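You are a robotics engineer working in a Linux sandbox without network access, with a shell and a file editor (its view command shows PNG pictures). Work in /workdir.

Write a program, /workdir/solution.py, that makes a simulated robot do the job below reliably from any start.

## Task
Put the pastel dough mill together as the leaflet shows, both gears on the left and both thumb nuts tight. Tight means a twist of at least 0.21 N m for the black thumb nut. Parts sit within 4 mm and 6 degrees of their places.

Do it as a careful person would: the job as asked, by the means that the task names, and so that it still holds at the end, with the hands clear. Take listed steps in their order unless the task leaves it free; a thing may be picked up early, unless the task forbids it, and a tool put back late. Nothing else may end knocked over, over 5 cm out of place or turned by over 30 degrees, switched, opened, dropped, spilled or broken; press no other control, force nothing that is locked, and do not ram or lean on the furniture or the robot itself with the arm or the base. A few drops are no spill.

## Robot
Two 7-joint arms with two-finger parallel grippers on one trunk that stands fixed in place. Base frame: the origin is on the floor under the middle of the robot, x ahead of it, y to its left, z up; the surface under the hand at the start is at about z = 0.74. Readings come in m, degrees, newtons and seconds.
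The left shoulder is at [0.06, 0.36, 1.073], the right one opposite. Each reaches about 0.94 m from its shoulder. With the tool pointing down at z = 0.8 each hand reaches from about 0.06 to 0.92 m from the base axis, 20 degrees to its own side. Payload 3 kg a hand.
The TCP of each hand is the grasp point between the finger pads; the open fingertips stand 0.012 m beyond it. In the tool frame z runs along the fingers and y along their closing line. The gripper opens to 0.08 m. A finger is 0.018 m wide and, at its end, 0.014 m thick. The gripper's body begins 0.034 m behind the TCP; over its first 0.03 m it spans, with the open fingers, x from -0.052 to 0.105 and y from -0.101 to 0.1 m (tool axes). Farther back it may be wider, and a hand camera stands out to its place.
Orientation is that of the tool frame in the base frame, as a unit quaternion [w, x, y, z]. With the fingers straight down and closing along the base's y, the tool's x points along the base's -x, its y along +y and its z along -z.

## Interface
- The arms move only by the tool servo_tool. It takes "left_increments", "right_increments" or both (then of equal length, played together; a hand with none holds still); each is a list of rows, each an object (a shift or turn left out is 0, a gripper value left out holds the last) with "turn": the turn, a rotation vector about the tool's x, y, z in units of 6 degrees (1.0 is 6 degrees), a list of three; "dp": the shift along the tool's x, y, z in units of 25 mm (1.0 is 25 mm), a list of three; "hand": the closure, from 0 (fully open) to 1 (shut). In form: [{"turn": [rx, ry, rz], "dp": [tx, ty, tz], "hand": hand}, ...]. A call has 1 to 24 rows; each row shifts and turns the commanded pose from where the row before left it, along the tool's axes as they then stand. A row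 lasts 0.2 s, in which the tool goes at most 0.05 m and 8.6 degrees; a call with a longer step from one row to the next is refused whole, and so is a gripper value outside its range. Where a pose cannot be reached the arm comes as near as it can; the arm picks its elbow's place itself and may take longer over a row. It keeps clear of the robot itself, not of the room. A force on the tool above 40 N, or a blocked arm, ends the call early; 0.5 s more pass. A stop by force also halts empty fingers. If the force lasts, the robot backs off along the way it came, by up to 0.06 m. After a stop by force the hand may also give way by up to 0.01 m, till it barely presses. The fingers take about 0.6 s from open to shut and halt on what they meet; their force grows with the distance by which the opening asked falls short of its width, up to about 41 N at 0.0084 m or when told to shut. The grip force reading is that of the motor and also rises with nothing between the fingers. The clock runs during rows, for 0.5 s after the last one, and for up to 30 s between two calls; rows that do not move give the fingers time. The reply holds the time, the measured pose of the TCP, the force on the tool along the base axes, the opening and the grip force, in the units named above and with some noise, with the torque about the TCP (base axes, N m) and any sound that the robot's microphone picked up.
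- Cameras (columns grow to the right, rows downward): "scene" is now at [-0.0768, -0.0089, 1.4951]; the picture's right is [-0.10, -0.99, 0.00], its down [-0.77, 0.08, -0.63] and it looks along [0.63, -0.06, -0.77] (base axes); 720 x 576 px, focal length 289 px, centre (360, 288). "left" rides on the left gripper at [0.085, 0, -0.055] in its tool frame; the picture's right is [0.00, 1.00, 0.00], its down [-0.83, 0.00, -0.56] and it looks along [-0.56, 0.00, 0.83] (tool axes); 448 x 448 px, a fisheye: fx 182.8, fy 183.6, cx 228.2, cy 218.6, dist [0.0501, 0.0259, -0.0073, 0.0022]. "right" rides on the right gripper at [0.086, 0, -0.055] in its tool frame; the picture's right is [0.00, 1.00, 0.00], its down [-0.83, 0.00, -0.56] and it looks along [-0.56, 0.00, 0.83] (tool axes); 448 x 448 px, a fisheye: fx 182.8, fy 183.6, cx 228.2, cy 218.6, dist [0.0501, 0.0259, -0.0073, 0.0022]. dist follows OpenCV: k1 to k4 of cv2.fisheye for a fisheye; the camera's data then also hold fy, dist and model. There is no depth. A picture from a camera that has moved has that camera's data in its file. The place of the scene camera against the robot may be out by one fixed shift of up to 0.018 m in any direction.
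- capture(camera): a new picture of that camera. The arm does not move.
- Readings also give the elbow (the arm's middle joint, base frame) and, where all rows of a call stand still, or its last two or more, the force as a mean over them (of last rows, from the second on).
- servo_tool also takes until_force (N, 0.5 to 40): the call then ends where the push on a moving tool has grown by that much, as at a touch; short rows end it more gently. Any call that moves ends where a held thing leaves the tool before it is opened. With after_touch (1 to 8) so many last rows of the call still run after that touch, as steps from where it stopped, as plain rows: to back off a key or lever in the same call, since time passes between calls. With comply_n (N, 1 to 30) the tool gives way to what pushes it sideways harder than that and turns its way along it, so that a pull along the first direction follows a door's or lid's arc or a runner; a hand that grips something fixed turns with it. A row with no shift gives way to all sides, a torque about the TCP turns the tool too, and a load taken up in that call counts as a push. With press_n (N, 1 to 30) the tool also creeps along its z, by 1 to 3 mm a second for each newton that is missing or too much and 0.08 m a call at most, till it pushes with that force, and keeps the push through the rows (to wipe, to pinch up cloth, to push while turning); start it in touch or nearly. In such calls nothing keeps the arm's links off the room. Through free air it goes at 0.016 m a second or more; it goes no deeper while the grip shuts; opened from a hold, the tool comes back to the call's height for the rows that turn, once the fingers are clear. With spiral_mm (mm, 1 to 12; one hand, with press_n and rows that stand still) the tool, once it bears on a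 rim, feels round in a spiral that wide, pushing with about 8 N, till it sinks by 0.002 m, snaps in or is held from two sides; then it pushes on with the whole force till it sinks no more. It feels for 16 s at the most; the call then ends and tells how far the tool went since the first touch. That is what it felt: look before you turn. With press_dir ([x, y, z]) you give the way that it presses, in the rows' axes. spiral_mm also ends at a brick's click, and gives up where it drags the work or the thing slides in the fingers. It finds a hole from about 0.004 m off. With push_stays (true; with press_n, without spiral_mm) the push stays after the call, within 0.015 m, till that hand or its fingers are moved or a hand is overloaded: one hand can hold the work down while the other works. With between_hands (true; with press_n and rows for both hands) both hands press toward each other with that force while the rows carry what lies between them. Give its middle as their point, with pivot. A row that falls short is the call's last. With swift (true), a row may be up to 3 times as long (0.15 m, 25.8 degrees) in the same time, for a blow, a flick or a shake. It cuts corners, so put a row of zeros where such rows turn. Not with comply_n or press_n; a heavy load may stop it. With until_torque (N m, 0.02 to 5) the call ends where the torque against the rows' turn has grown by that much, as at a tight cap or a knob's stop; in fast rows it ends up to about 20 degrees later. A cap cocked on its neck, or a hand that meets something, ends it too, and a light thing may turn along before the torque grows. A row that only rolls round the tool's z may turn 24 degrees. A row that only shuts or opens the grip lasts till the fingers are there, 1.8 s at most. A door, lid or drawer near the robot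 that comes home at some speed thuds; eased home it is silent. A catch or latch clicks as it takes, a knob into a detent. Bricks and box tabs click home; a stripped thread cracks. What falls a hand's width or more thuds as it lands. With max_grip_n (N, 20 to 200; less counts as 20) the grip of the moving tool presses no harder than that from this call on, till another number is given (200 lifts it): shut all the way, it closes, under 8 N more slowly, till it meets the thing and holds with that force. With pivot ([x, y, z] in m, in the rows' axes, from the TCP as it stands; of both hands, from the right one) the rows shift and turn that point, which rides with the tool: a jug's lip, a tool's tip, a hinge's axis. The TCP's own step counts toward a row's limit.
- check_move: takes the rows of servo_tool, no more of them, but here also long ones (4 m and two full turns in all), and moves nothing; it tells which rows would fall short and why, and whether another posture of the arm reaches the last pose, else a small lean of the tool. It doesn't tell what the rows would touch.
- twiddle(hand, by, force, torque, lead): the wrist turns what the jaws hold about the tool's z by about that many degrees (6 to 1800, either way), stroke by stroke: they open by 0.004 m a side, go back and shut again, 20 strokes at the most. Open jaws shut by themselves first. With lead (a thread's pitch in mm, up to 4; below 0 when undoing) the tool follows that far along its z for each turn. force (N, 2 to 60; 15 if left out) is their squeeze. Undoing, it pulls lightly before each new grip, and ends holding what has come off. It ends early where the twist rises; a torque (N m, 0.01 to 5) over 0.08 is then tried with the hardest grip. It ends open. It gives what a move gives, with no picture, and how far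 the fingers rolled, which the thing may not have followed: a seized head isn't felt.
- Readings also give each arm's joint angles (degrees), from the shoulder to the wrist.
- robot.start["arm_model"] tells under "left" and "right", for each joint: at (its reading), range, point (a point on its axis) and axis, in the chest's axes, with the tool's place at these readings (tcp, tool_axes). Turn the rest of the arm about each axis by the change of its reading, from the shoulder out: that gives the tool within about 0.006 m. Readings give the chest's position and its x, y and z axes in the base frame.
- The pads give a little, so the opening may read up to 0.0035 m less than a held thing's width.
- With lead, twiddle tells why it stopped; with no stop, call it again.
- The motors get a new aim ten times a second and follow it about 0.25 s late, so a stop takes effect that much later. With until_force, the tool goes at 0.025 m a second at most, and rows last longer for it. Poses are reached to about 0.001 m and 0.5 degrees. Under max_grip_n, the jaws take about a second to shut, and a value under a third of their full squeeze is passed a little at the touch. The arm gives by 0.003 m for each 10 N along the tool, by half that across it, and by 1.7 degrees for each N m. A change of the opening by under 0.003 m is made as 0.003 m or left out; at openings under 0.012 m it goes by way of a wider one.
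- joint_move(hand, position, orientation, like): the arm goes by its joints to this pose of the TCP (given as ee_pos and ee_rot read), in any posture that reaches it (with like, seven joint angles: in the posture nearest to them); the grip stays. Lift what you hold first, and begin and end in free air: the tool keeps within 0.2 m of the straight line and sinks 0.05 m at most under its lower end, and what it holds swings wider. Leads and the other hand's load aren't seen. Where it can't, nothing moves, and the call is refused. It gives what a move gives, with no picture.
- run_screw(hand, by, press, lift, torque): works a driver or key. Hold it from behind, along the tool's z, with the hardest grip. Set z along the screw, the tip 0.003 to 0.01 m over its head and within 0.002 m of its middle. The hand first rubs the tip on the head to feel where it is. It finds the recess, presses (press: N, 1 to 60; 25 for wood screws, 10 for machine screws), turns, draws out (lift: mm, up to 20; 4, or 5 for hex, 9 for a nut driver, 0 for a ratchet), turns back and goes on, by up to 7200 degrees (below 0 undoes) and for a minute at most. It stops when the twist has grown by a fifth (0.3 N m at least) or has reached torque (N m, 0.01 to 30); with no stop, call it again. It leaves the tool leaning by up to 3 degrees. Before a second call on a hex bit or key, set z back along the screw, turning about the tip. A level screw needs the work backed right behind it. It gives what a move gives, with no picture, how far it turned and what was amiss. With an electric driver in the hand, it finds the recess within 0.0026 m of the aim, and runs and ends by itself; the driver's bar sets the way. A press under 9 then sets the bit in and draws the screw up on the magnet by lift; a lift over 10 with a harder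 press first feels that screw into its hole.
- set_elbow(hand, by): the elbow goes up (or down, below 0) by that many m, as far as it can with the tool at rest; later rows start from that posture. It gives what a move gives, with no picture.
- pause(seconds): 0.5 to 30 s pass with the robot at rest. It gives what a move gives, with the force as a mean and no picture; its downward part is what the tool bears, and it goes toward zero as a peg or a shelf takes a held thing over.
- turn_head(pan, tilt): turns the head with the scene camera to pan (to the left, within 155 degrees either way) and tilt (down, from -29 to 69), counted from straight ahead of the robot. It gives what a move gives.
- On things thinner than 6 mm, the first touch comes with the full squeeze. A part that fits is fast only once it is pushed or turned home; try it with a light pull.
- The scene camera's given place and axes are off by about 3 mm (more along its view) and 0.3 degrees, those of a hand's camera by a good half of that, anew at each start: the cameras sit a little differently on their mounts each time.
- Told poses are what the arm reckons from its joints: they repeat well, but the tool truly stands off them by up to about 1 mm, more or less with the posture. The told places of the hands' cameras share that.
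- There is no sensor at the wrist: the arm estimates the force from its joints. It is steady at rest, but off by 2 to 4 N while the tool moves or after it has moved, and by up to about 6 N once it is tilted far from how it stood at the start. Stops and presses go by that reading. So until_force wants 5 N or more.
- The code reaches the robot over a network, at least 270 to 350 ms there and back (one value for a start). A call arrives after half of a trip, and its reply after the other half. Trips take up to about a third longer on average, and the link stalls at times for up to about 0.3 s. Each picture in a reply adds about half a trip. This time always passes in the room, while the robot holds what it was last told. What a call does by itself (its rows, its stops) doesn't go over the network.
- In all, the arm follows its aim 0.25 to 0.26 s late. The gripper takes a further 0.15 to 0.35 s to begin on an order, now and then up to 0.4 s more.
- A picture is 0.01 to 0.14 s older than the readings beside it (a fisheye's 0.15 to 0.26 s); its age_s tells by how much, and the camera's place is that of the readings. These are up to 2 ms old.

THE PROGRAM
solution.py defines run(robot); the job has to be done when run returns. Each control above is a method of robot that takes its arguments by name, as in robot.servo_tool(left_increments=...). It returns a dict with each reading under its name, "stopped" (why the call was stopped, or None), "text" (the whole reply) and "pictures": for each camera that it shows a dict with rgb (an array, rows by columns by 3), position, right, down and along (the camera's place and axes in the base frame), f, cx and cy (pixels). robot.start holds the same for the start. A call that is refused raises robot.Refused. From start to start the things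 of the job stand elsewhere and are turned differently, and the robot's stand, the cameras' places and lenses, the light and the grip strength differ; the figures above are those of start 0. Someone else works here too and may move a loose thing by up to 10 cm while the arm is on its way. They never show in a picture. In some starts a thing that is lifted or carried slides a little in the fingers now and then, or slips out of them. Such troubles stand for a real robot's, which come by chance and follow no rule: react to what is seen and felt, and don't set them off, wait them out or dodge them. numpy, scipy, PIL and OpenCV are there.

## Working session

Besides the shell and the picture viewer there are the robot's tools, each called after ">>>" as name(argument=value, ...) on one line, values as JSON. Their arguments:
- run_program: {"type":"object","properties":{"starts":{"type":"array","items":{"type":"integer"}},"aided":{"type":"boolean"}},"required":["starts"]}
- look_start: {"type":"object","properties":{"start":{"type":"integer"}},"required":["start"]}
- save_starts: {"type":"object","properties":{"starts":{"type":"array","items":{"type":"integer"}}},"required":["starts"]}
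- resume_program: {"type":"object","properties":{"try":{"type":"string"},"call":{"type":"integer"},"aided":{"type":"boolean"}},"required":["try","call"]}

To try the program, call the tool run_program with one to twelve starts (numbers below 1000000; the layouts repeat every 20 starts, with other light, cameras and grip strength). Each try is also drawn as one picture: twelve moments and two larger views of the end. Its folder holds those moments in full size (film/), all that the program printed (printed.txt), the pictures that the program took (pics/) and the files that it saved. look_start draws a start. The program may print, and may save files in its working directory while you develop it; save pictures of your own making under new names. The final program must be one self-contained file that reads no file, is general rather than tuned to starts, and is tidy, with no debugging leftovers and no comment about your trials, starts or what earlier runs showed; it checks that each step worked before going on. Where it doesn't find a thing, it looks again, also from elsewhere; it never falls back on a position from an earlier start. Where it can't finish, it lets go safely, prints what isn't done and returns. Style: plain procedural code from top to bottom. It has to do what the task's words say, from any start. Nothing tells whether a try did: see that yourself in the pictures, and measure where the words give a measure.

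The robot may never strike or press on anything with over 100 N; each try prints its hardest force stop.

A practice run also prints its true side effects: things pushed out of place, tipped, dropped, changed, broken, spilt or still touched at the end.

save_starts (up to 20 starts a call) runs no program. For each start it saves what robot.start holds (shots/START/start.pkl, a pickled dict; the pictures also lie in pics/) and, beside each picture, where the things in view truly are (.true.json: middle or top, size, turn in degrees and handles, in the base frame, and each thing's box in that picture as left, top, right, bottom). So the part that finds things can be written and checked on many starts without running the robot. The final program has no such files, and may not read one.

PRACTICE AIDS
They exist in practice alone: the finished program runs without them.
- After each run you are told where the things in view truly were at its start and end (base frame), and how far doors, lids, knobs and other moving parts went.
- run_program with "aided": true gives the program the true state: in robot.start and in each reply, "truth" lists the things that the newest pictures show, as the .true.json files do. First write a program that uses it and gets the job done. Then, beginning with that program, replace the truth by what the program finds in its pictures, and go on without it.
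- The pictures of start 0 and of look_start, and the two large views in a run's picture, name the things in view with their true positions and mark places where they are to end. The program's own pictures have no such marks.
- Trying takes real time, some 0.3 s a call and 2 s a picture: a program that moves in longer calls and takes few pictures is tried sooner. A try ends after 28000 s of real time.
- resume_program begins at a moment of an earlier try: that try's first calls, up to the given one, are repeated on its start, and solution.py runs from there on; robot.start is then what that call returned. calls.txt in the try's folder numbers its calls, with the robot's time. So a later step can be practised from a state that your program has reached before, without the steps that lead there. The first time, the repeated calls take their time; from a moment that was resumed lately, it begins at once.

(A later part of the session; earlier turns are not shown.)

>>> run_program(starts=[112,113,114,115,116,117,118,119,120,121,122,123])

```text
start 112: the program ran to its end; ended at 1295 s after 454 calls; force stops 0; side effects: none; picture: runs/031_start112/film.png
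truly, at the start (base frame, m): flour pan middle [0.46, 0.236, 0.751], turned 28.0 degrees; bottom bearing middle [0.484, 0.141, 0.751], turned -35.0 degrees; bottom bearing middle [0.338, 0.105, 0.751], turned -53.0 degrees; hand wheel roller middle [0.677, -0.348, 0.769], turned 66.0 degrees; spacer block middle [0.252, 0.102, 0.761], turned -43.0 degrees; spacer block middle [0.327, 0.245, 0.761], turned 24.0 degrees; plain roller middle [0.389, -0.315, 0.78], turned -91.0 degrees; top bearing middle [0.582, 0.122, 0.761], turned 91.0 degrees; top bearing middle [0.3, 0.312, 0.761], turned -81.0 degrees; top plate middle [0.287, -0.075, 0.758], turned -108.0 degrees; black thumb nut middle [0.272, -0.323, 0.752], turned 102.0 degrees; black thumb nut middle [0.317, -0.236, 0.752], turned 13.0 degrees; wooden rest middle [0.287, -0.075, 0.747], turned -108.0 degrees; roller rest middle [0.429, -0.322, 0.761], turned -91.0 degrees; leaflet middle [0.766, 0.14, 0.873], turned -86.0 degrees
truly, at the end (base frame, m): flour pan middle [0.458, -0.05, 0.759], turned -90.0 degrees; hand wheel roller middle [0.458, -0.067, 0.802], turned -90.0 degrees; spacer block middle [0.458, 0.025, 0.823], turned -90.0 degrees; spacer block middle [0.458, -0.125, 0.823], turned 90.0 degrees; plain roller middle [0.458, -0.043, 0.844], turned -90.0 degrees; top bearing middle [0.458, 0.025, 0.865], turned -90.0 degrees; top bearing middle [0.458, -0.124, 0.865], turned -90.0 degrees; top plate middle [0.458, -0.049, 0.872], turned -90.0 degrees; black thumb nut middle [0.48, -0.125, 0.888], turned -176.0 degrees; black thumb nut middle [0.436, 0.025, 0.888], turned -127.0 degrees
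The thumb nut bears a twist of 0.26 N m.
The thumb nut bears a twist of 0.39 N m.
The mill is together.

start 113: the program ran to its end; ended at 1384 s after 514 calls; force stops 0; side effects: none; picture: runs/031_start113/film.png
truly, at the start (base frame, m): flour pan middle [0.507, 0.357, 0.751], turned 90.0 degrees; bottom bearing middle [0.686, -0.1, 0.751], turned 62.0 degrees; bottom bearing middle [0.363, 0.146, 0.751], turned 68.0 degrees; hand wheel roller middle [0.67, -0.267, 0.769], turned 75.0 degrees; spacer block middle [0.557, 0.186, 0.761], turned 114.0 degrees; spacer block middle [0.531, 0.105, 0.761], turned 158.0 degrees; plain roller middle [0.466, -0.322, 0.78], turned -81.0 degrees; top bearing middle [0.339, 0.05, 0.761], turned 14.0 degrees; top bearing middle [0.643, 0.068, 0.761], turned 53.0 degrees; top plate middle [0.419, -0.05, 0.758], turned -100.0 degrees; black thumb nut middle [0.39, -0.355, 0.752], turned -52.0 degrees; black thumb nut middle [0.369, -0.436, 0.752], turned -137.0 degrees; roller rest middle [0.506, -0.322, 0.761], turned -81.0 degrees; leaflet middle [0.801, 0.213, 0.873], turned -92.0 degrees; wooden rest middle [0.419, -0.05, 0.747], turned -100.0 degrees
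truly, at the end (base frame, m): flour pan middle [0.557, -0.099, 0.759], turned 90.0 degrees; bottom bearing middle [0.558, -0.175, 0.791], turned 90.0 degrees; hand wheel roller middle [0.558, -0.117, 0.802], turned -90.0 degrees; spacer block middle [0.558, -0.025, 0.823], turned 90.0 degrees; spacer block middle [0.558, -0.175, 0.823], turned -90.0 degrees; plain roller middle [0.558, -0.093, 0.844], turned -90.0 degrees; top bearing middle [0.558, -0.175, 0.865], turned -89.0 degrees; top bearing middle [0.558, -0.025, 0.865], turned -90.0 degrees; top plate middle [0.559, -0.101, 0.872], turned -90.0 degrees; black thumb nut middle [0.536, -0.025, 0.888], turned 136.0 degrees; black thumb nut middle [0.58, -0.175, 0.888], turned 68.0 degrees
At 432 s, the spacer block slipped out of the fingers.
The thumb nut bears a twist of 0.58 N m.
The thumb nut bears a twist of 0.53 N m.
The mill is together.

start 114: the program ran to its end; ended at 1253 s after 489 calls; force stops 0; side effects: none; picture: runs/031_start114/film.png
truly, at the start (base frame, m): flour pan middle [0.61, -0.112, 0.751], turned -175.0 degrees; bottom bearing middle [0.391, 0.323, 0.751], turned -105.0 degrees; bottom bearing middle [0.403, 0.215, 0.751], turned -77.0 degrees; hand wheel roller middle [0.597, -0.298, 0.769], turned -106.0 degrees; spacer block middle [0.485, 0.251, 0.761], turned 8.0 degrees; spacer block middle [0.382, 0.104, 0.761], turned -87.0 degrees; plain roller middle [0.388, -0.278, 0.78], turned -78.0 degrees; top bearing middle [0.457, 0.3, 0.761], turned 75.0 degrees; top bearing middle [0.563, 0.317, 0.761], turned 136.0 degrees; top plate middle [0.301, -0.029, 0.758], turned -76.0 degrees; black thumb nut middle [0.296, -0.268, 0.752], turned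 -163.0 degrees; black thumb nut middle [0.266, -0.344, 0.752], turned -151.0 degrees; leaflet middle [0.712, 0.261, 0.873], turned -89.0 degrees; roller rest middle [0.429, -0.276, 0.761], turned -78.0 degrees
truly, at the end (base frame, m): flour pan middle [0.458, -0.049, 0.759], turned 90.0 degrees; hand wheel roller middle [0.458, -0.068, 0.802], turned -90.0 degrees; spacer block middle [0.458, -0.125, 0.823], turned -90.0 degrees; spacer block middle [0.458, 0.026, 0.823], turned 90.0 degrees; plain roller middle [0.458, -0.043, 0.844], turned -90.0 degrees; top bearing middle [0.458, 0.025, 0.865], turned 90.0 degrees; top bearing middle [0.458, -0.125, 0.865], turned 91.0 degrees; top plate middle [0.458, -0.05, 0.872], turned -90.0 degrees; black thumb nut middle [0.436, 0.025, 0.888], turned -58.0 degrees; black thumb nut middle [0.48, -0.125, 0.888], turned -43.0 degrees
The thumb nut bears a twist of 0.36 N m.
The thumb nut bears a twist of 0.35 N m.
The mill is together.

start 115: the program ran to its end; ended at 1266 s after 456 calls; force stops 0; side effects: none; picture: runs/031_start115/film.png
truly, at the start (base frame, m): flour pan middle [0.559, 0.28, 0.751], turned 174.0 degrees; bottom bearing middle [0.564, 0.111, 0.751], turned 130.0 degrees; bottom bearing middle [0.425, 0.214, 0.751], turned -146.0 degrees; hand wheel roller middle [0.722, -0.333, 0.773], turned -155.0 degrees; spacer block middle [0.673, 0.204, 0.761], turned -132.0 degrees; spacer block middle [0.361, 0.284, 0.761], turned -46.0 degrees; plain roller middle [0.562, -0.374, 0.78], turned -69.0 degrees; top bearing middle [0.463, 0.116, 0.761], turned -46.0 degrees; top bearing middle [0.395, 0.126, 0.761], turned 110.0 degrees; top plate middle [0.39, -0.059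, 0.758], turned -80.0 degrees; black thumb nut middle [0.45, -0.233, 0.752], turned -92.0 degrees; black thumb nut middle [0.432, -0.42, 0.752], turned -24.0 degrees; roller rest middle [0.602, -0.366, 0.761], turned -69.0 degrees; leaflet middle [0.898, 0.19, 0.873], turned -94.0 degrees
truly, at the end (base frame, m): flour pan middle [0.558, -0.051, 0.759], turned 90.0 degrees; bottom bearing middle [0.558, -0.125, 0.791], turned -90.0 degrees; hand wheel roller middle [0.558, -0.067, 0.802], turned -90.0 degrees; spacer block middle [0.558, 0.025, 0.823], turned -90.0 degrees; spacer block middle [0.558, -0.124, 0.823], turned -90.0 degrees; plain roller middle [0.558, -0.042, 0.844], turned -90.0 degrees; top bearing middle [0.558, 0.025, 0.865], turned 90.0 degrees; top bearing middle [0.558, -0.125, 0.865], turned -90.0 degrees; top plate middle [0.558, -0.049, 0.872], turned -90.0 degrees; black thumb nut middle [0.536, 0.025, 0.888], turned 90.0 degrees; black thumb nut middle [0.58, -0.125, 0.888], turned 55.0 degrees
The thumb nut bears a twist of 0.39 N m.
The thumb nut bears a twist of 0.29 N m.
The mill is together.

start 116: the program ran to its end; ended at 1343 s after 508 calls; force stops 0; side effects: none; picture: runs/031_start116/film.png
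truly, at the start (base frame, m): flour pan middle [0.577, 0.296, 0.751], turned 121.0 degrees; bottom bearing middle [0.386, 0.368, 0.751], turned -107.0 degrees; bottom bearing middle [0.448, 0.443, 0.751], turned 163.0 degrees; hand wheel roller middle [0.561, 0.051, 0.769], turned 94.0 degrees; spacer block middle [0.313, 0.28, 0.761], turned -45.0 degrees; spacer block middle [0.374, 0.285, 0.761], turned -132.0 degrees; plain roller middle [0.42, -0.243, 0.78], turned -91.0 degrees; top bearing middle [0.317, 0.23, 0.761], turned -75.0 degrees; top bearing middle [0.334, 0.436, 0.761], turned 73.0 degrees; top plate middle [0.307, 0.036, 0.758], turned -109.0 degrees; black thumb nut middle [0.264, -0.154, 0.752], turned 116.0 degrees; black thumb nut middle [0.304, -0.224, 0.752], turned 50.0 degrees; roller rest middle [0.46, -0.25, 0.761], turned -91.0 degrees; leaflet middle [0.756, 0.342, 0.873], turned -91.0 degrees
truly, at the end (base frame, m): flour pan middle [0.458, 0.05, 0.759], turned 90.0 degrees; bottom bearing middle [0.458, -0.025, 0.791], turned -90.0 degrees; hand wheel roller middle [0.459, 0.033, 0.802], turned -90.0 degrees; spacer block middle [0.458, -0.026, 0.823], turned 90.0 degrees; plain roller middle [0.458, 0.058, 0.844], turned -90.0 degrees; top bearing middle [0.458, 0.125, 0.865], turned -90.0 degrees; top bearing middle [0.458, -0.024, 0.865], turned 90.0 degrees; top plate middle [0.458, 0.049, 0.872], turned -90.0 degrees; black thumb nut middle [0.436, 0.125, 0.888], turned 123.0 degrees; black thumb nut middle [0.48, -0.025, 0.888], turned 123.0 degrees
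At 181 s, the fingers did not get the bottom bearing as planned.
At 401 s, the hand wheel roller slipped out of the fingers.
The thumb nut bears a twist of 0.49 N m.
The thumb nut bears a twist of 0.34 N m.
The mill is together.

start 117: the program ran to its end; ended at 1429 s after 492 calls; force stops 0; side effects: none; picture: runs/031_start117/film.png
truly, at the start (base frame, m): flour pan middle [0.75, 0.292, 0.751], turned -98.0 degrees; bottom bearing middle [0.609, 0.272, 0.751], turned 45.0 degrees; bottom bearing middle [0.426, 0.401, 0.751], turned -132.0 degrees; hand wheel roller middle [0.845, -0.111, 0.769], turned -44.0 degrees; spacer block middle [0.495, 0.327, 0.761], turned 85.0 degrees; spacer block middle [0.6, 0.456, 0.761], turned -77.0 degrees; plain roller middle [0.538, -0.13, 0.78], turned -90.0 degrees; top bearing middle [0.439, 0.25, 0.761], turned 110.0 degrees; top bearing middle [0.56, 0.33, 0.761], turned -30.0 degrees; top plate middle [0.454, 0.1, 0.758], turned -93.0 degrees; black thumb nut middle [0.456, -0.09, 0.752], turned -114.0 degrees; black thumb nut middle [0.456, -0.265, 0.752], turned -69.0 degrees; roller rest middle [0.578, -0.136, 0.761], turned -90.0 degrees; leaflet middle [0.929, 0.334, 0.873], turned -93.0 degrees; wooden rest middle [0.454, 0.1, 0.747], turned -93.0 degrees
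truly, at the end (base frame, m): flour pan middle [0.608, 0.101, 0.759], turned 90.0 degrees; bottom bearing middle [0.608, 0.024, 0.791], turned -90.0 degrees; hand wheel roller middle [0.607, 0.083, 0.802], turned -90.0 degrees; spacer block middle [0.608, 0.175, 0.823], turned -90.0 degrees; spacer block middle [0.608, 0.025, 0.823], turned 90.0 degrees; plain roller middle [0.608, 0.108, 0.844], turned -90.0 degrees; top bearing middle [0.608, 0.025, 0.865], turned -90.0 degrees; top bearing middle [0.608, 0.174, 0.865], turned -90.0 degrees; top plate middle [0.609, 0.1, 0.872], turned -90.0 degrees; black thumb nut middle [0.586, 0.175, 0.888], turned 79.0 degrees; black thumb nut middle [0.63, 0.025, 0.888], turned 93.0 degrees
At 141 s, the flour pan slipped out of the fingers.
At 458 s, not everything lies where it was seen.
The thumb nut bears a twist of 0.44 N m.
The thumb nut bears a twist of 0.61 N m.
The mill is together.

start 118: the program ran to its end; ended at 1457 s after 497 calls; force stops 0; side effects: none; picture: runs/031_start118/film.png
truly, at the start (base frame, m): flour pan middle [0.582, 0.177, 0.751], turned -120.0 degrees; bottom bearing middle [0.603, -0.11, 0.751], turned 123.0 degrees; bottom bearing middle [0.565, 0.002, 0.751], turned -71.0 degrees; hand wheel roller middle [0.676, -0.247, 0.769], turned -9.0 degrees; spacer block middle [0.474, 0.26, 0.761], turned 88.0 degrees; spacer block middle [0.345, 0.106, 0.761], turned 132.0 degrees; plain roller middle [0.401, -0.261, 0.78], turned -87.0 degrees; top bearing middle [0.342, 0.254, 0.761], turned 175.0 degrees; top bearing middle [0.409, 0.265, 0.761], turned -9.0 degrees; top plate middle [0.286, -0.035, 0.758], turned -110.0 degrees; black thumb nut middle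 [0.323, -0.254, 0.752], turned 86.0 degrees; black thumb nut middle [0.318, -0.381, 0.752], turned -91.0 degrees; leaflet middle [0.761, 0.24, 0.873], turned -93.0 degrees; roller rest middle [0.441, -0.265, 0.761], turned -87.0 degrees
truly, at the end (base frame, m): flour pan middle [0.459, -0.051, 0.759], turned 90.0 degrees; bottom bearing middle [0.458, -0.125, 0.791], turned -90.0 degrees; hand wheel roller middle [0.458, -0.067, 0.802], turned -90.0 degrees; spacer block middle [0.458, -0.125, 0.823], turned 90.0 degrees; spacer block middle [0.458, 0.025, 0.823], turned 90.0 degrees; plain roller middle [0.459, -0.043, 0.844], turned -90.0 degrees; top bearing middle [0.458, -0.125, 0.865], turned 90.0 degrees; top bearing middle [0.458, 0.025, 0.865], turned -90.0 degrees; top plate middle [0.458, -0.05, 0.872], turned -90.0 degrees; black thumb nut middle [0.436, 0.025, 0.888], turned -147.0 degrees; black thumb nut middle [0.48, -0.125, 0.888], turned 80.0 degrees
At 383 s, the fingers did not get the spacer block as planned.
The thumb nut bears a twist of 0.54 N m.
The thumb nut bears a twist of 0.47 N m.
The mill is together.

start 119: the program ran to its end; ended at 859 s after 366 calls; force stops 0; side effects: none; picture: runs/031_start119/film.png
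truly, at the start (base frame, m): flour pan middle [0.506, 0.134, 0.751], turned 176.0 degrees; bottom bearing middle [0.296, 0.331, 0.751], turned 144.0 degrees; bottom bearing middle [0.527, 0.38, 0.751], turned -39.0 degrees; hand wheel roller middle [0.604, -0.269, 0.78], turned -113.0 degrees; spacer block middle [0.571, -0.063, 0.761], turned 72.0 degrees; spacer block middle [0.456, 0.285, 0.761], turned -73.0 degrees; plain roller middle [0.54, -0.216, 0.78], turned -113.0 degrees; top bearing middle [0.252, 0.269, 0.761], turned 88.0 degrees; top bearing middle [0.26, 0.155, 0.761], turned 18.0 degrees; top plate middle [0.306, -0.002, 0.758], turned -61.0 degrees; black thumb nut middle [0.32, -0.182, 0.752], turned 175.0 degrees; black thumb nut middle [0.255, -0.331, 0.752], turned 74.0 degrees; leaflet middle [0.737, 0.176, 0.873], turned -85.0 degrees; roller rest middle [0.574, -0.237, 0.761], turned -113.0 degrees
truly, at the end (base frame, m): flour pan middle [0.68, 0.52, 0.768], turned 90.0 degrees; bottom bearing middle [0.296, 0.331, 0.751], turned 144.0 degrees; bottom bearing middle [0.527, 0.38, 0.751], turned -39.0 degrees; hand wheel roller middle [0.604, -0.269, 0.78], turned -113.0 degrees; spacer block middle [0.571, -0.063, 0.761], turned 72.0 degrees; spacer block middle [0.456, 0.285, 0.761], turned -73.0 degrees; plain roller middle [0.54, -0.216, 0.78], turned -113.0 degrees; top bearing middle [0.252, 0.269, 0.761], turned 88.0 degrees; top bearing middle [0.26, 0.155, 0.761], turned 18.0 degrees; top plate middle [0.306, -0.002, 0.758], turned -61.0 degrees; black thumb nut middle [0.32, -0.182, 0.752], turned 175.0 degrees; black thumb nut middle [0.255, -0.331, 0.752], turned 74.0 degrees
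At 169 s, the flour pan slipped out of the fingers.
At 214 s, the hand touched something on its way to the flour pan.
At 257 s, the hand touched something on its way to the flour pan.
At 291 s, the hand touched something on its way to the flour pan.
At 339 s, the flour pan slipped out of the fingers.
At 407 s, the hand touched something on its way to the flour pan.
At 441 s, the hand touched something on its way to the flour pan.
At 490 s, the flour pan slipped out of the fingers.
At 531 s, the hand touched something on its way to the flour pan.
At 567 s, the hand touched something on its way to the flour pan.
At 637 s, the hand touched something on its way to the flour pan.
At 672 s, the hand touched something on its way to the flour pan.
At 741 s, the hand touched something on its way to the flour pan.
At 803 s, not everything lies where it was seen.
Not done: flour pan, bottom bearing, bottom bearing, hand wheel roller, spacer block, spacer block, plain roller, top bearing, top bearing, top plate, thumb nut, thumb nut

start 120: the program ran to its end; ended at 850 s after 225 calls; force stops 0; side effects: none; picture: runs/031_start120/film.png
truly, at the start (base frame, m): flour pan middle [0.372, 0.304, 0.751], turned -85.0 degrees; bottom bearing middle [0.49, 0.195, 0.751], turned 35.0 degrees; bottom bearing middle [0.546, 0.167, 0.751], turned 28.0 degrees; hand wheel roller middle [0.667, -0.099, 0.769], turned 97.0 degrees; spacer block middle [0.401, 0.182, 0.761], turned -156.0 degrees; spacer block middle [0.521, 0.374, 0.761], turned -116.0 degrees; plain roller middle [0.471, -0.294, 0.78], turned -78.0 degrees; top bearing middle [0.632, 0.18, 0.761], turned -107.0 degrees; top bearing middle [0.599, 0.286, 0.761], turned 8.0 degrees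; top plate middle [0.429, -0.052, 0.758], turned -91.0 degrees; black thumb nut middle [0.391, -0.19, 0.752], turned -162.0 degrees; black thumb nut middle [0.369, -0.409, 0.752], turned -163.0 degrees; leaflet middle [0.797, 0.286, 0.873], turned -94.0 degrees; roller rest middle [0.512, -0.293, 0.761], turned -78.0 degrees; wooden rest middle [0.429, -0.052, 0.747], turned -91.0 degrees
truly, at the end (base frame, m): flour pan middle [0.546, -0.049, 0.762], turned -93.0 degrees; bottom bearing middle [0.49, 0.195, 0.751], turned 35.0 degrees; bottom bearing middle [0.54, 0.261, 0.751], turned 0.0 degrees; hand wheel roller middle [0.733, -0.279, 0.769], turned 0.0 degrees; spacer block middle [0.401, 0.182, 0.761], turned -156.0 degrees; spacer block middle [0.521, 0.374, 0.761], turned -116.0 degrees; plain roller middle [0.599, -0.499, 0.76], turned -90.0 degrees; top bearing middle [0.632, 0.18, 0.761], turned -107.0 degrees; top bearing middle [0.599, 0.286, 0.761], turned 8.0 degrees; top plate middle [0.58, 0.44, 0.744], turned -60.0 degrees; black thumb nut middle [0.391, -0.19, 0.752], turned -162.0 degrees; black thumb nut middle [0.369, -0.409, 0.752], turned -163.0 degrees
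At 136 s, the flour pan slipped out of the fingers.
At 390 s, no flour pan can be got hold of.
At 430 s, no flour pan can be got hold of.
At 462 s, no flour pan can be got hold of.
At 493 s, no flour pan can be got hold of.
At 525 s, no flour pan can be got hold of.
At 558 s, no flour pan can be got hold of.
At 589 s, no flour pan can be got hold of.
At 619 s, no flour pan can be got hold of.
At 650 s, no flour pan can be got hold of.
At 680 s, no flour pan can be got hold of.
At 710 s, no flour pan can be got hold of.
At 739 s, no flour pan can be got hold of.
At 768 s, no flour pan can be got hold of.
At 797 s, no flour pan can be got hold of.
At 827 s, no flour pan can be got hold of.
Not done: flour pan, bottom bearing, bottom bearing, hand wheel roller, spacer block, spacer block, plain roller, top bearing, top bearing, top plate, thumb nut, thumb nut

start 121: the program ran to its end; ended at 1422 s after 535 calls; force stops 0; side effects: none; picture: runs/031_start121/film.png
truly, at the start (base frame, m): flour pan middle [0.596, 0.276, 0.751], turned 98.0 degrees; bottom bearing middle [0.427, 0.25, 0.751], turned -124.0 degrees; bottom bearing middle [0.559, 0.124, 0.751], turned -72.0 degrees; hand wheel roller middle [0.747, -0.181, 0.769], turned 59.0 degrees; spacer block middle [0.724, -0.015, 0.761], turned -142.0 degrees; spacer block middle [0.618, 0.157, 0.761], turned 93.0 degrees; plain roller middle [0.543, -0.357, 0.78], turned -89.0 degrees; top bearing middle [0.516, 0.411, 0.761], turned 142.0 degrees; top bearing middle [0.5, 0.221, 0.761], turned 77.0 degrees; top plate middle [0.453, -0.076, 0.758], turned -84.0 degrees; black thumb nut middle [0.475, -0.219, 0.752], turned 86.0 degrees; black thumb nut middle [0.48, -0.31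, 0.752], turned -69.0 degrees; roller rest middle [0.583, -0.363, 0.761], turned -89.0 degrees; leaflet middle [0.955, 0.196, 0.873], turned -89.0 degrees; wooden rest middle [0.453, -0.076, 0.747], turned -84.0 degrees
truly, at the end (base frame, m): flour pan middle [0.607, -0.05, 0.759], turned 90.0 degrees; bottom bearing middle [0.608, -0.125, 0.791], turned -90.0 degrees; hand wheel roller middle [0.609, -0.067, 0.802], turned -90.0 degrees; spacer block middle [0.608, 0.025, 0.823], turned 90.0 degrees; spacer block middle [0.608, -0.125, 0.823], turned -90.0 degrees; plain roller middle [0.608, -0.043, 0.844], turned -90.0 degrees; top bearing middle [0.608, -0.125, 0.865], turned 91.0 degrees; top bearing middle [0.608, 0.025, 0.865], turned 90.0 degrees; top plate middle [0.608, -0.051, 0.872], turned -90.0 degrees; black thumb nut middle [0.586, 0.025, 0.888], turned -57.0 degrees; black thumb nut middle [0.63, -0.125, 0.888], turned 123.0 degrees
At 525 s, the spacer block slipped out of the fingers.
At 581 s, the spacer block slipped out of the fingers.
The thumb nut bears a twist of 0.36 N m.
The thumb nut bears a twist of 0.54 N m.
The mill is together.

start 122: the program ran to its end; ended at 1333 s after 495 calls; force stops 0; side effects: none; picture: runs/031_start122/film.png
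truly, at the start (base frame, m): flour pan middle [0.514, 0.334, 0.751], turned 178.0 degrees; bottom bearing middle [0.379, 0.086, 0.751], turned -148.0 degrees; bottom bearing middle [0.516, 0.177, 0.751], turned 80.0 degrees; hand wheel roller middle [0.679, -0.29, 0.773], turned 173.0 degrees; spacer block middle [0.611, 0.124, 0.761], turned 120.0 degrees; spacer block middle [0.331, 0.302, 0.761], turned -86.0 degrees; plain roller middle [0.516, -0.236, 0.78], turned -111.0 degrees; top bearing middle [0.501, 0.251, 0.761], turned 100.0 degrees; top bearing middle [0.313, 0.239, 0.761], turned -15.0 degrees; top plate middle [0.382, -0.119, 0.758], turned -85.0 degrees; black thumb nut middle [0.395, -0.254, 0.752], turned 141.0 degrees; black thumb nut middle [0.307, -0.26, 0.752], turned 155.0 degrees; roller rest middle [0.551, -0.256, 0.761], turned -111.0 degrees; leaflet middle [0.83, 0.277, 0.873], turned -84.0 degrees
truly, at the end (base frame, m): flour pan middle [0.508, 0.0, 0.759], turned 90.0 degrees; bottom bearing middle [0.508, -0.075, 0.791], turned 90.0 degrees; hand wheel roller middle [0.508, -0.017, 0.802], turned -90.0 degrees; spacer block middle [0.508, 0.075, 0.823], turned -90.0 degrees; spacer block middle [0.508, -0.075, 0.823], turned -90.0 degrees; plain roller middle [0.507, 0.007, 0.844], turned -90.0 degrees; top bearing middle [0.508, 0.074, 0.865], turned 90.0 degrees; top bearing middle [0.508, -0.075, 0.865], turned 89.0 degrees; top plate middle [0.508, 0.0, 0.872], turned -90.0 degrees; black thumb nut middle [0.486, 0.075, 0.888], turned -111.0 degrees; black thumb nut middle [0.53, -0.075, 0.888], turned -2.0 degrees
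The thumb nut bears a twist of 0.21 N m.
The thumb nut bears a twist of 0.36 N m.
The mill is together.

start 123: the program ran to its end; ended at 1711 s after 652 calls; force stops 1, the hardest at 40 N; side effects: none; picture: runs/031_start123/film.png
truly, at the start (base frame, m): flour pan middle [0.501, 0.368, 0.751], turned -82.0 degrees; bottom bearing middle [0.592, -0.118, 0.751], turned 179.0 degrees; bottom bearing middle [0.62, 0.283, 0.751], turned -67.0 degrees; hand wheel roller middle [0.609, -0.281, 0.777], turned 58.0 degrees; spacer block middle [0.33, 0.171, 0.761], turned -118.0 degrees; spacer block middle [0.511, 0.202, 0.761], turned 177.0 degrees; plain roller middle [0.453, -0.273, 0.78], turned -89.0 degrees; top bearing middle [0.652, -0.06, 0.761], turned 80.0 degrees; top bearing middle [0.437, 0.255, 0.761], turned 25.0 degrees; top plate middle [0.377, 0.04, 0.758], turned -81.0 degrees; black thumb nut middle [0.347, -0.161, 0.752], turned -141.0 degrees; black thumb nut middle [0.384, -0.284, 0.752], turned -55.0 degrees; leaflet middle [0.802, 0.208, 0.873], turned -91.0 degrees; roller rest middle [0.493, -0.279, 0.761], turned -89.0 degrees; wooden rest middle [0.377, 0.04, 0.747], turned -81.0 degrees
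truly, at the end (base frame, m): flour pan middle [0.508, -0.001, 0.759], turned -90.0 degrees; bottom bearing middle [0.508, -0.075, 0.791], turned 90.0 degrees; hand wheel roller middle [0.508, -0.017, 0.802], turned -90.0 degrees; spacer block middle [0.508, 0.076, 0.823], turned -90.0 degrees; spacer block middle [0.508, -0.075, 0.823], turned -90.0 degrees; plain roller middle [0.508, 0.008, 0.844], turned -90.0 degrees; top bearing middle [0.508, -0.075, 0.865], turned 90.0 degrees; top bearing middle [0.508, 0.075, 0.865], turned 90.0 degrees; top plate middle [0.508, 0.0, 0.872], turned -90.0 degrees; black thumb nut middle [0.486, 0.075, 0.888], turned 41.0 degrees; black thumb nut middle [0.53, -0.075, 0.888], turned 100.0 degrees
At 166 s, the flour pan sits askew.
At 190 s, the flour pan slipped out of the fingers.
At 310 s, the bottom bearing slipped out of the fingers.
At 637 s, the spacer block slipped out of the fingers.
At 760 s, the fingers did not get the spacer block as planned.
The thumb nut bears a twist of 0.42 N m.
The thumb nut bears a twist of 0.53 N m.
The mill is together.
```

```bash
cd /workdir
cat src/*.py | cmp - solution.py && echo same; ls runs/031_start119/pics | head -5; ls runs/031_start119/pics | wc -l; awk '$2>100 && $2<300' runs/031_start119/calls.txt | awk '{printf "%s:%s:%s ", $1,$2,substr($4,1,3)}'; echo; echo; awk '$2>100 && $2<200' runs/031_start120/calls.txt | awk '{printf "%s:%s:%s ", $1,$2,substr($4,1,3)}'; echo; echo;  awk '$2>100 && $2<260' runs/031_start123/calls.txt | awk '{printf "%s:%s:%s ", $1,$2,substr($4,1,3)}'; echo; cat dev/off.py; cat dev/r3.py
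```

```text
same
000_left.json
000_left.png
000_right.json
000_right.png
000_scene.json
212
30:104.0:che 31:109.7:ser 32:110.0:cap 33:111.8:ser 34:115.9:ser 35:116.3:cap 36:120.4:ser 37:122.9:ser 38:124.2:ser 39:125.6:ser 40:127.6:ser 41:127.9:cap 42:130.5:che 43:135.2:ser 44:137.1:ser 45:139.4:ser 46:141.2:ser 47:141.7:che 48:146.4:ser 49:146.7:cap 50:148.4:ser 51:152.5:ser 52:152.8:cap 53:157.0:ser 54:159.5:ser 55:160.9:ser 56:162.2:ser 57:164.3:ser 58:164.7:cap 59:168.8:ser 60:170.2:ser 61:171.3:ser 62:176.9:ser 63:182.4:ser 64:182.8:cap 65:187.7:ser 66:188.0:cap 67:192.9:ser 68:193.3:cap 69:197.1:che 70:202.6:ser 71:202.9:cap 72:205.0:ser 73:209.1:ser 74:209.4:cap 75:212.1:ser 76:213.8:ser 77:216.1:ser 78:221.8:ser 79:223.1:ser 80:228.0:ser 81:228.4:cap 82:233.3:ser 83:233.6:cap 84:238.6:ser 85:238.9:cap 86:242.4:che 87:246.1:ser 88:246.4:cap 89:248.1:ser 90:252.2:ser 91:252.5:cap 92:255.4:ser 93:256.7:ser 94:258.7:ser 95:262.6:ser 96:263.0:cap 97:267.9:ser 98:268.2:cap 99:273.2:ser 100:273.5:cap 101:277.4:che 102:281.1:ser 103:281.4:cap 104:282.7:ser 105:286.8:ser 106:287.2:cap 107:290.4:ser 108:291.4:ser 109:293.5:ser 110:297.4:ser 111:297.7:cap 

30:102.1:ser 31:103.2:ser 32:103.5:che 33:109.3:ser 34:112.1:ser 35:112.4:cap 36:114.2:ser 37:118.2:ser 38:118.5:cap 39:122.6:ser 40:125.1:ser 41:126.5:ser 42:127.7:ser 43:129.8:ser 44:130.2:cap 45:136.2:ser 46:137.9:ser 47:139.0:ser 48:143.3:ser 49:143.6:cap 50:148.4:ser 51:148.8:cap 52:153.7:ser 53:154.2:cap 54:184.7:che 55:187.8:ser 56:188.1:cap 57:189.5:ser 58:193.6:ser 59:193.9:cap 60:197.2:ser 61:199.6:ser 

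31:101.7:ser 32:102.0:cap 33:103.8:ser 34:107.8:ser 35:108.2:cap 36:111.7:ser 37:114.1:ser 38:115.4:ser 39:116.8:ser 40:118.7:ser 41:119.0:cap 42:125.0:ser 43:126.5:ser 44:126.8:cap 45:128.4:ser 46:134.0:ser 47:136.1:ser 48:136.4:cap 49:138.1:ser 50:139.3:ser 51:142.2:ser 52:143.5:ser 53:143.8:cap 54:145.2:ser 55:146.5:ser 56:149.1:ser 57:150.5:ser 58:155.4:ser 59:155.7:cap 60:160.6:ser 61:161.0:cap 62:165.9:ser 63:166.2:cap 64:167.9:ser 65:168.5:che 66:170.9:ser 67:171.2:cap 68:172.9:ser 69:176.9:ser 70:177.3:cap 71:180.8:ser 72:183.3:ser 73:184.5:ser 74:185.7:ser 75:187.7:ser 76:188.0:cap 77:190.4:ser 78:191.8:ser 79:193.2:ser 80:197.7:ser 81:198.0:cap 82:202.9:ser 83:203.2:cap 84:208.1:ser 85:208.4:cap 86:217.7:ser 87:218.0:che 88:223.5:ser 89:223.9:cap 90:225.3:ser 91:229.4:ser 92:229.7:cap 93:234.1:ser 94:236.5:ser 95:238.0:ser 96:239.2:ser 97:241.1:ser 98:241.5:cap 99:245.2:ser 100:245.6:cap 101:247.0:ser 102:252.6:ser 103:254.9:ser 104:255.2:cap 105:256.8:ser 106:258.0:ser 
import os
os.environ['OMP_NUM_THREADS']=os.environ['OPENBLAS_NUM_THREADS']='1'
"""offline helpers"""
import sys,pickle,json,glob,os,time
_src=''.join(open(f).read() for f in sorted(glob.glob('/workdir/src/[a-y]_*.py')))
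_fn='/tmp/sol%d.py'%(len(_src)); open(_fn,'w').write(_src)
exec(compile(_src,_fn,'exec'))
np.set_printoptions(precision=2,suppress=True,linewidth=200)
def reset():
    S.rays={}; S.table_tone={}; S.mount={h:np.eye(4) for h in('left','right')}; S.things=[]; S.table=None; S.barred=[]; S.bumps=[]; S.shut={}
reset()
def toolT(r,h):
    q=r[h+'_ee_rot']; T=shift(*(np.array(r[h+'_ee_pos'])*1000-TABLE)); T[:3,:3]=Rotation.from_quat([*q[1:],q[0]]).as_matrix(); return T
def oldview(path,h):
    d=pickle.load(open(path,'rb')); return make_view(h,d['pic'],toolT(d['r'],h),d['r'][h+'_width']*1000)
def truepose(t):
    k=t['name']; c=np.array(t['centre'])*1000-TABLE; y=t['yaw']
    if k in('bottom bearing','spacer block','top bearing'): return k,shift(c[0],c[1],0)@turn((y+90)*Z)
    if k=='black thumb nut': return 'thumb nut',shift(c[0],c[1],0)
    if k=='top plate': return k,shift(c[0],c[1],14)@turn(y*Z)
    if k=='wooden rest': return 'plate rest',shift(c[0],c[1],0)@turn(y*Z)
    if k=='plain roller': return k,shift(*c)@turn(y*Z)@shift(6.5)
    if k=='hand wheel roller': return k,shift(*c)@turn(y*Z)@turn(-t['tilt']*Y)@shift(-17)
    if k=='leaflet': return k,shift(c[0],c[1],0)@turn(y*Z)@shift(0,-97,5)@turn(61*X)
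    return k,shift(c[0],c[1],0)@turn(y*Z)
def tile(ims,nc,out):
    ims=list(ims)
    while len(ims)%nc: ims.append(ims[0]*0)
    cv2.imwrite(out,np.vstack([np.hstack(ims[i:i+nc]) for i in range(0,len(ims),nc)]))
def overlay(v,items,crop=None,size=448):
    im=np.clip(255*(v['lens']['rgb'][...,::-1]/220.)**0.8,0,255).astype(np.uint8)
    c,h=np.array([228.,218]),224
    if crop is not None:
        p,d=project(v,crop[0][None].astype(float)); c=p[0]; h=max(12,crop[1]*183/d[0])
    s=size/2/h; A=np.array([[-s,0,size/2+s*c[0]],[0,-s,size/2+s*c[1]]])
    im=cv2.warpAffine(im,A,(size,size),flags=cv2.INTER_CUBIC)
    for k,T in items:
        for p in edge_points(v,k,T)[1]@A[:,:2].T+A[:,2]: cv2.circle(im,(int(p[0]*16),int(p[1]*16)),10,(255,0,0),-1,cv2.LINE_AA,4)
    return im
def cmap(v):
    pal=np.array([[0,200,0],[0,0,255],[0,220,255],[255,0,255],[255,255,255],[30,100,170]],np.float32)
    return np.clip(np.nan_to_num(v['colours'][...,:6])@pal*(v['free']>50)[...,None],0,255).astype(np.uint8)[::-1,::-1]
def desc(T): return f"{T[:3,3].round(1)} yaw {np.degrees(np.arctan2(T[1,0],T[0,0])):.1f} up {T[2,:3].round(2)}"
def readlog(d):
    L=[]; f=open(d+'/log.pkl','rb')
    while True:
        try: L.append(pickle.load(f))
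        except Exception: return L
def withpics(d):
    """log entries with rgb filled in lazily: returns log and dict index->png path"""
    L=readlog(d); files=sorted(glob.glob(d+'/pics/*.png'),key=lambda p:int(os.path.basename(p).split('_')[0])); files=[p for p in files if not os.path.basename(p).startswith('000')]
    idx=[i for i,(n,kw,r) in enumerate(L) if i and not isinstance(r,str) and r.get('pictures')]
    return L,dict(zip(idx,files))
def logviews(d,only=None):
    L,P=withpics(d); rd={}; out=[]; S.mount={h:inv(toolT(L[0][2],h))@told_pose(L[0][2]['pictures'][h]) for h in SIDE}
    for i,(n,kw,r) in enumerate(L):
        if isinstance(r,str): continue
        rd.update(r)
        if i in P and (only is None or not out or i in only):
            h=kw['camera']; pic=dict(r['pictures'][h],rgb=cv2.imread(P[i])[...,::-1])
            v=make_view(h,pic,toolT(rd,h),rd[h+'_width']*1000); v['truth']=r.get('truth'); v['call']=i; out.append(v)
    return out
def alltruth(V):
    seen={}
    for v in V:
        for t in v['truth'] or []:
            k,T=truepose(t)
            if not any(k==a and norm(T[:3,3]-B[:3,3])<8 for a,B in seen.values()): seen[len(seen)]=(k,T)
    return list(seen.values())
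"""story of a run: dev/r3.py dir t0 t1 [picture calls]"""
exec(open('/workdir/dev/replay.py').read())
d=sys.argv[1]; own(d); a,b=at(d,float(sys.argv[2])),at(d,float(sys.argv[3])); want=[int(x) for x in sys.argv[4:]]; ims=[]
def say(*x):
    if R.i>=a: print(R.i,*x)
def plan(r,part,*k):
    if r: say('plan',part.kind,r.hand,'cost %.1f'%r.cost,'lean %.0f'%angle(-Z,(r.pose@r.grasp)[:3,2]),'grasp',r.grasp[:3,3].round(),'direct' if r.then else 'move',desc(part.pose))
wrap('first_workable',plan)
g0=[0]
def cg(r,view):
    p=S.held; c=shift(*carry(g0[0],middle(p.kind))); dd=six(inv(c)@p.grip@inv(g0[0])@c)
    if np.abs(dd).max()>0: say('slide',p.kind,dd)
wrap('check_grip',cg,lambda v: g0.__setitem__(0,S.held.grip.copy()))
wrap('lose',lambda r,t: say('lose',t.kind,desc(t.pose)))
def bm(r,kind,poses,views):
    if r[0]<0.55: say('  match',kind,'%.2f'%r[0],'' if r[1] is None else desc(r[1]))
wrap('best_match',bm)
def lk(v,hand):
    if R.i in want:
        it=[(t.kind,t.pose) for t in S.things if t.kind!='leaflet']+([(S.held.kind,v['tool']@S.held.grip)] if S.held else [])
        im=overlay(v,[],size=560) if os.environ.get('RAW') else overlay(v,it,size=560); cv2.putText(im,str(R.i),(2,14),0,0.5,(0,255,255),1); ims.append(im)
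wrap('look',lk)
def ez(r,hand,goal,*k):
    if not r: say('  stop',hand,'miss',(tool(hand)-goal)[:3,3].round(1),S.read[hand+'_wrist_force'],'at',(inv(S.frame.pose)@tool(hand))[:3,3].round(1))
wrap('ease',ez)
_p=print
def print(*x):
    if R.i>=a: _p(*x)
replay(d,b)
if ims: tile(ims,3,'viz/a.png')
```

View /workdir/runs/031_start119/film.png

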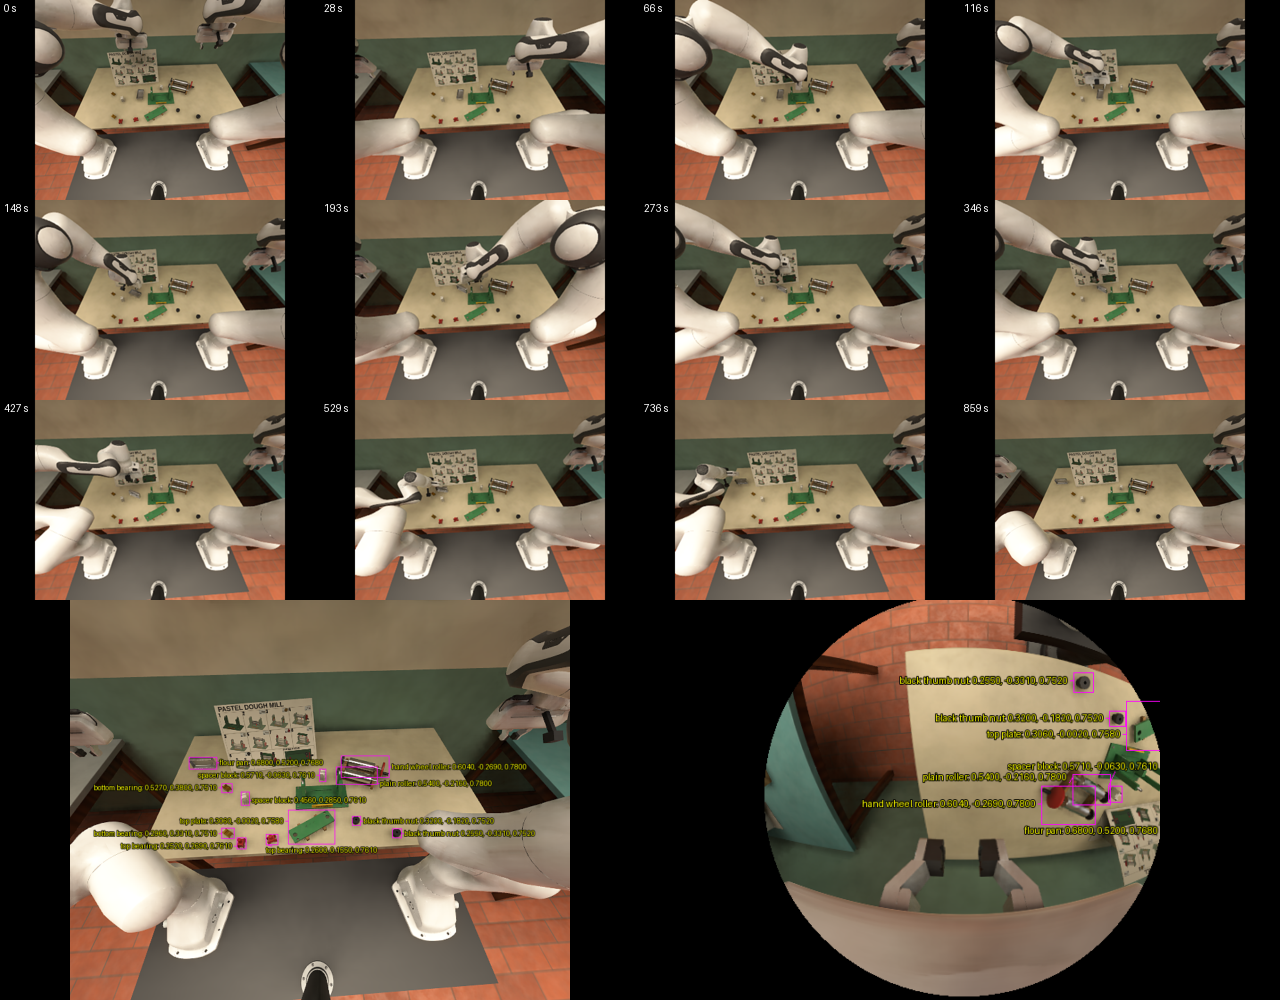

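View /workdir/runs/031_start120/film.png

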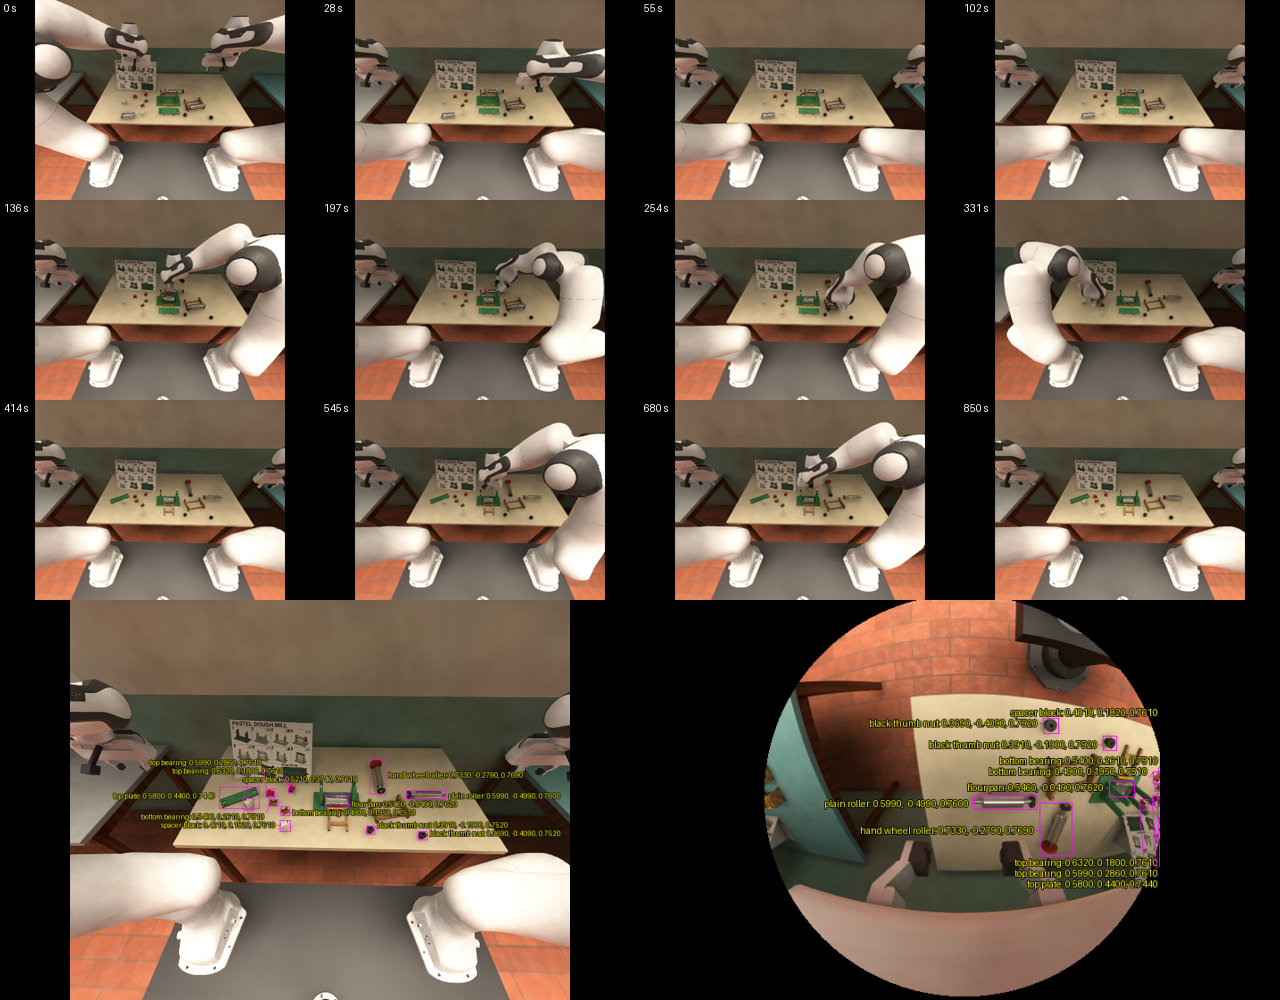

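```bash
cd /workdir && cat dev/replay.py; cat > dev/pp.py <<'EOF'
"""pictures of a run by call number: dev/pp.py dir out calls..."""
import sys,glob,os,cv2,numpy as np
d=sys.argv[1]
caps=[(int(l.split()[0]),l.split()[1]) for l in open(d+'/calls.txt') if 'capture' in l]
files=sorted((p for p in glob.glob(d+'/pics/*.png') if not os.path.basename(p).startswith('000')),key=lambda p:int(os.path.basename(p).split('_')[0]))
ims=[]
for (n,t),p in zip(caps,files):
    if str(n) in sys.argv[3:]:
        im=cv2.imread(p)[::-1,::-1][30:400,40:410]; im=cv2.resize(im,(440,440),interpolation=cv2.INTER_CUBIC); cv2.putText(im,'%d %s'%(n,t),(2,14),0,0.5,(0,255,255),1); ims.append(im)
while len(ims)%4: ims.append(ims[0]*0)
cv2.imwrite(sys.argv[2],np.vstack([np.hstack(ims[i:i+4]) for i in range(0,len(ims),4)]))
EOF
python3 dev/pp.py runs/031_start119 viz/a.png 58 64 66 68 71 74 81 88 91 103 106 111; python3 dev/pp.py runs/031_start120 viz/b.png 44 49 51 53
```

```text
"""replay(dir, hooks): runs the code that made a log against its logged replies"""
exec(open('/workdir/dev/off.py').read())
class Done(BaseException): pass
class Fake:
    class Refused(Exception): pass
    def __init__(s,d,stop=None):
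        s.L,s.P=withpics(d); s.start=s.L[0][2]; s.i=0; s.stop=stop
    def __getattr__(s,n):
        def g(**kw):
            s.i+=1
            if s.i>=len(s.L) or (s.stop and s.i>=s.stop): raise Done('end')
            m,k,r=s.L[s.i]
            if m!=n: raise Done('diverged at %d: %s vs logged %s'%(s.i,n,m))
            if isinstance(r,str): raise s.Refused(r)
            if s.i in s.P:
                h=k['camera']; r=dict(r,pictures={h:dict(r['pictures'][h],rgb=cv2.imread(s.P[s.i])[...,::-1])})
            return r
        return g
def wrap(name,after=None,before=None):
    f=globals()[name]
    def g(*a,**k):
        if before: before(*a,**k)
        r=f(*a,**k)
        if after: after(r,*a,**k)
        return r
    globals()[name]=g
def replay(d,stop=None):
    global R
    R=Fake(d,stop)
    try: run(R)
    except Done as e: print(e)
def own(d):
    exec(open(d+'/solution.py').read().split('# ---- development only: logs')[0],globals())
def six(T): return np.r_[T[:3,3],turn_of(T)].round(1)
def quiet(d,stop=None):
    import io,contextlib
    with contextlib.redirect_stdout(io.StringIO()): replay(d,stop)
def at(d,t):
    for i,(n,k,r) in enumerate(readlog(d)):
        if not isinstance(r,str) and r.get('clock',0)>=t: return i
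```

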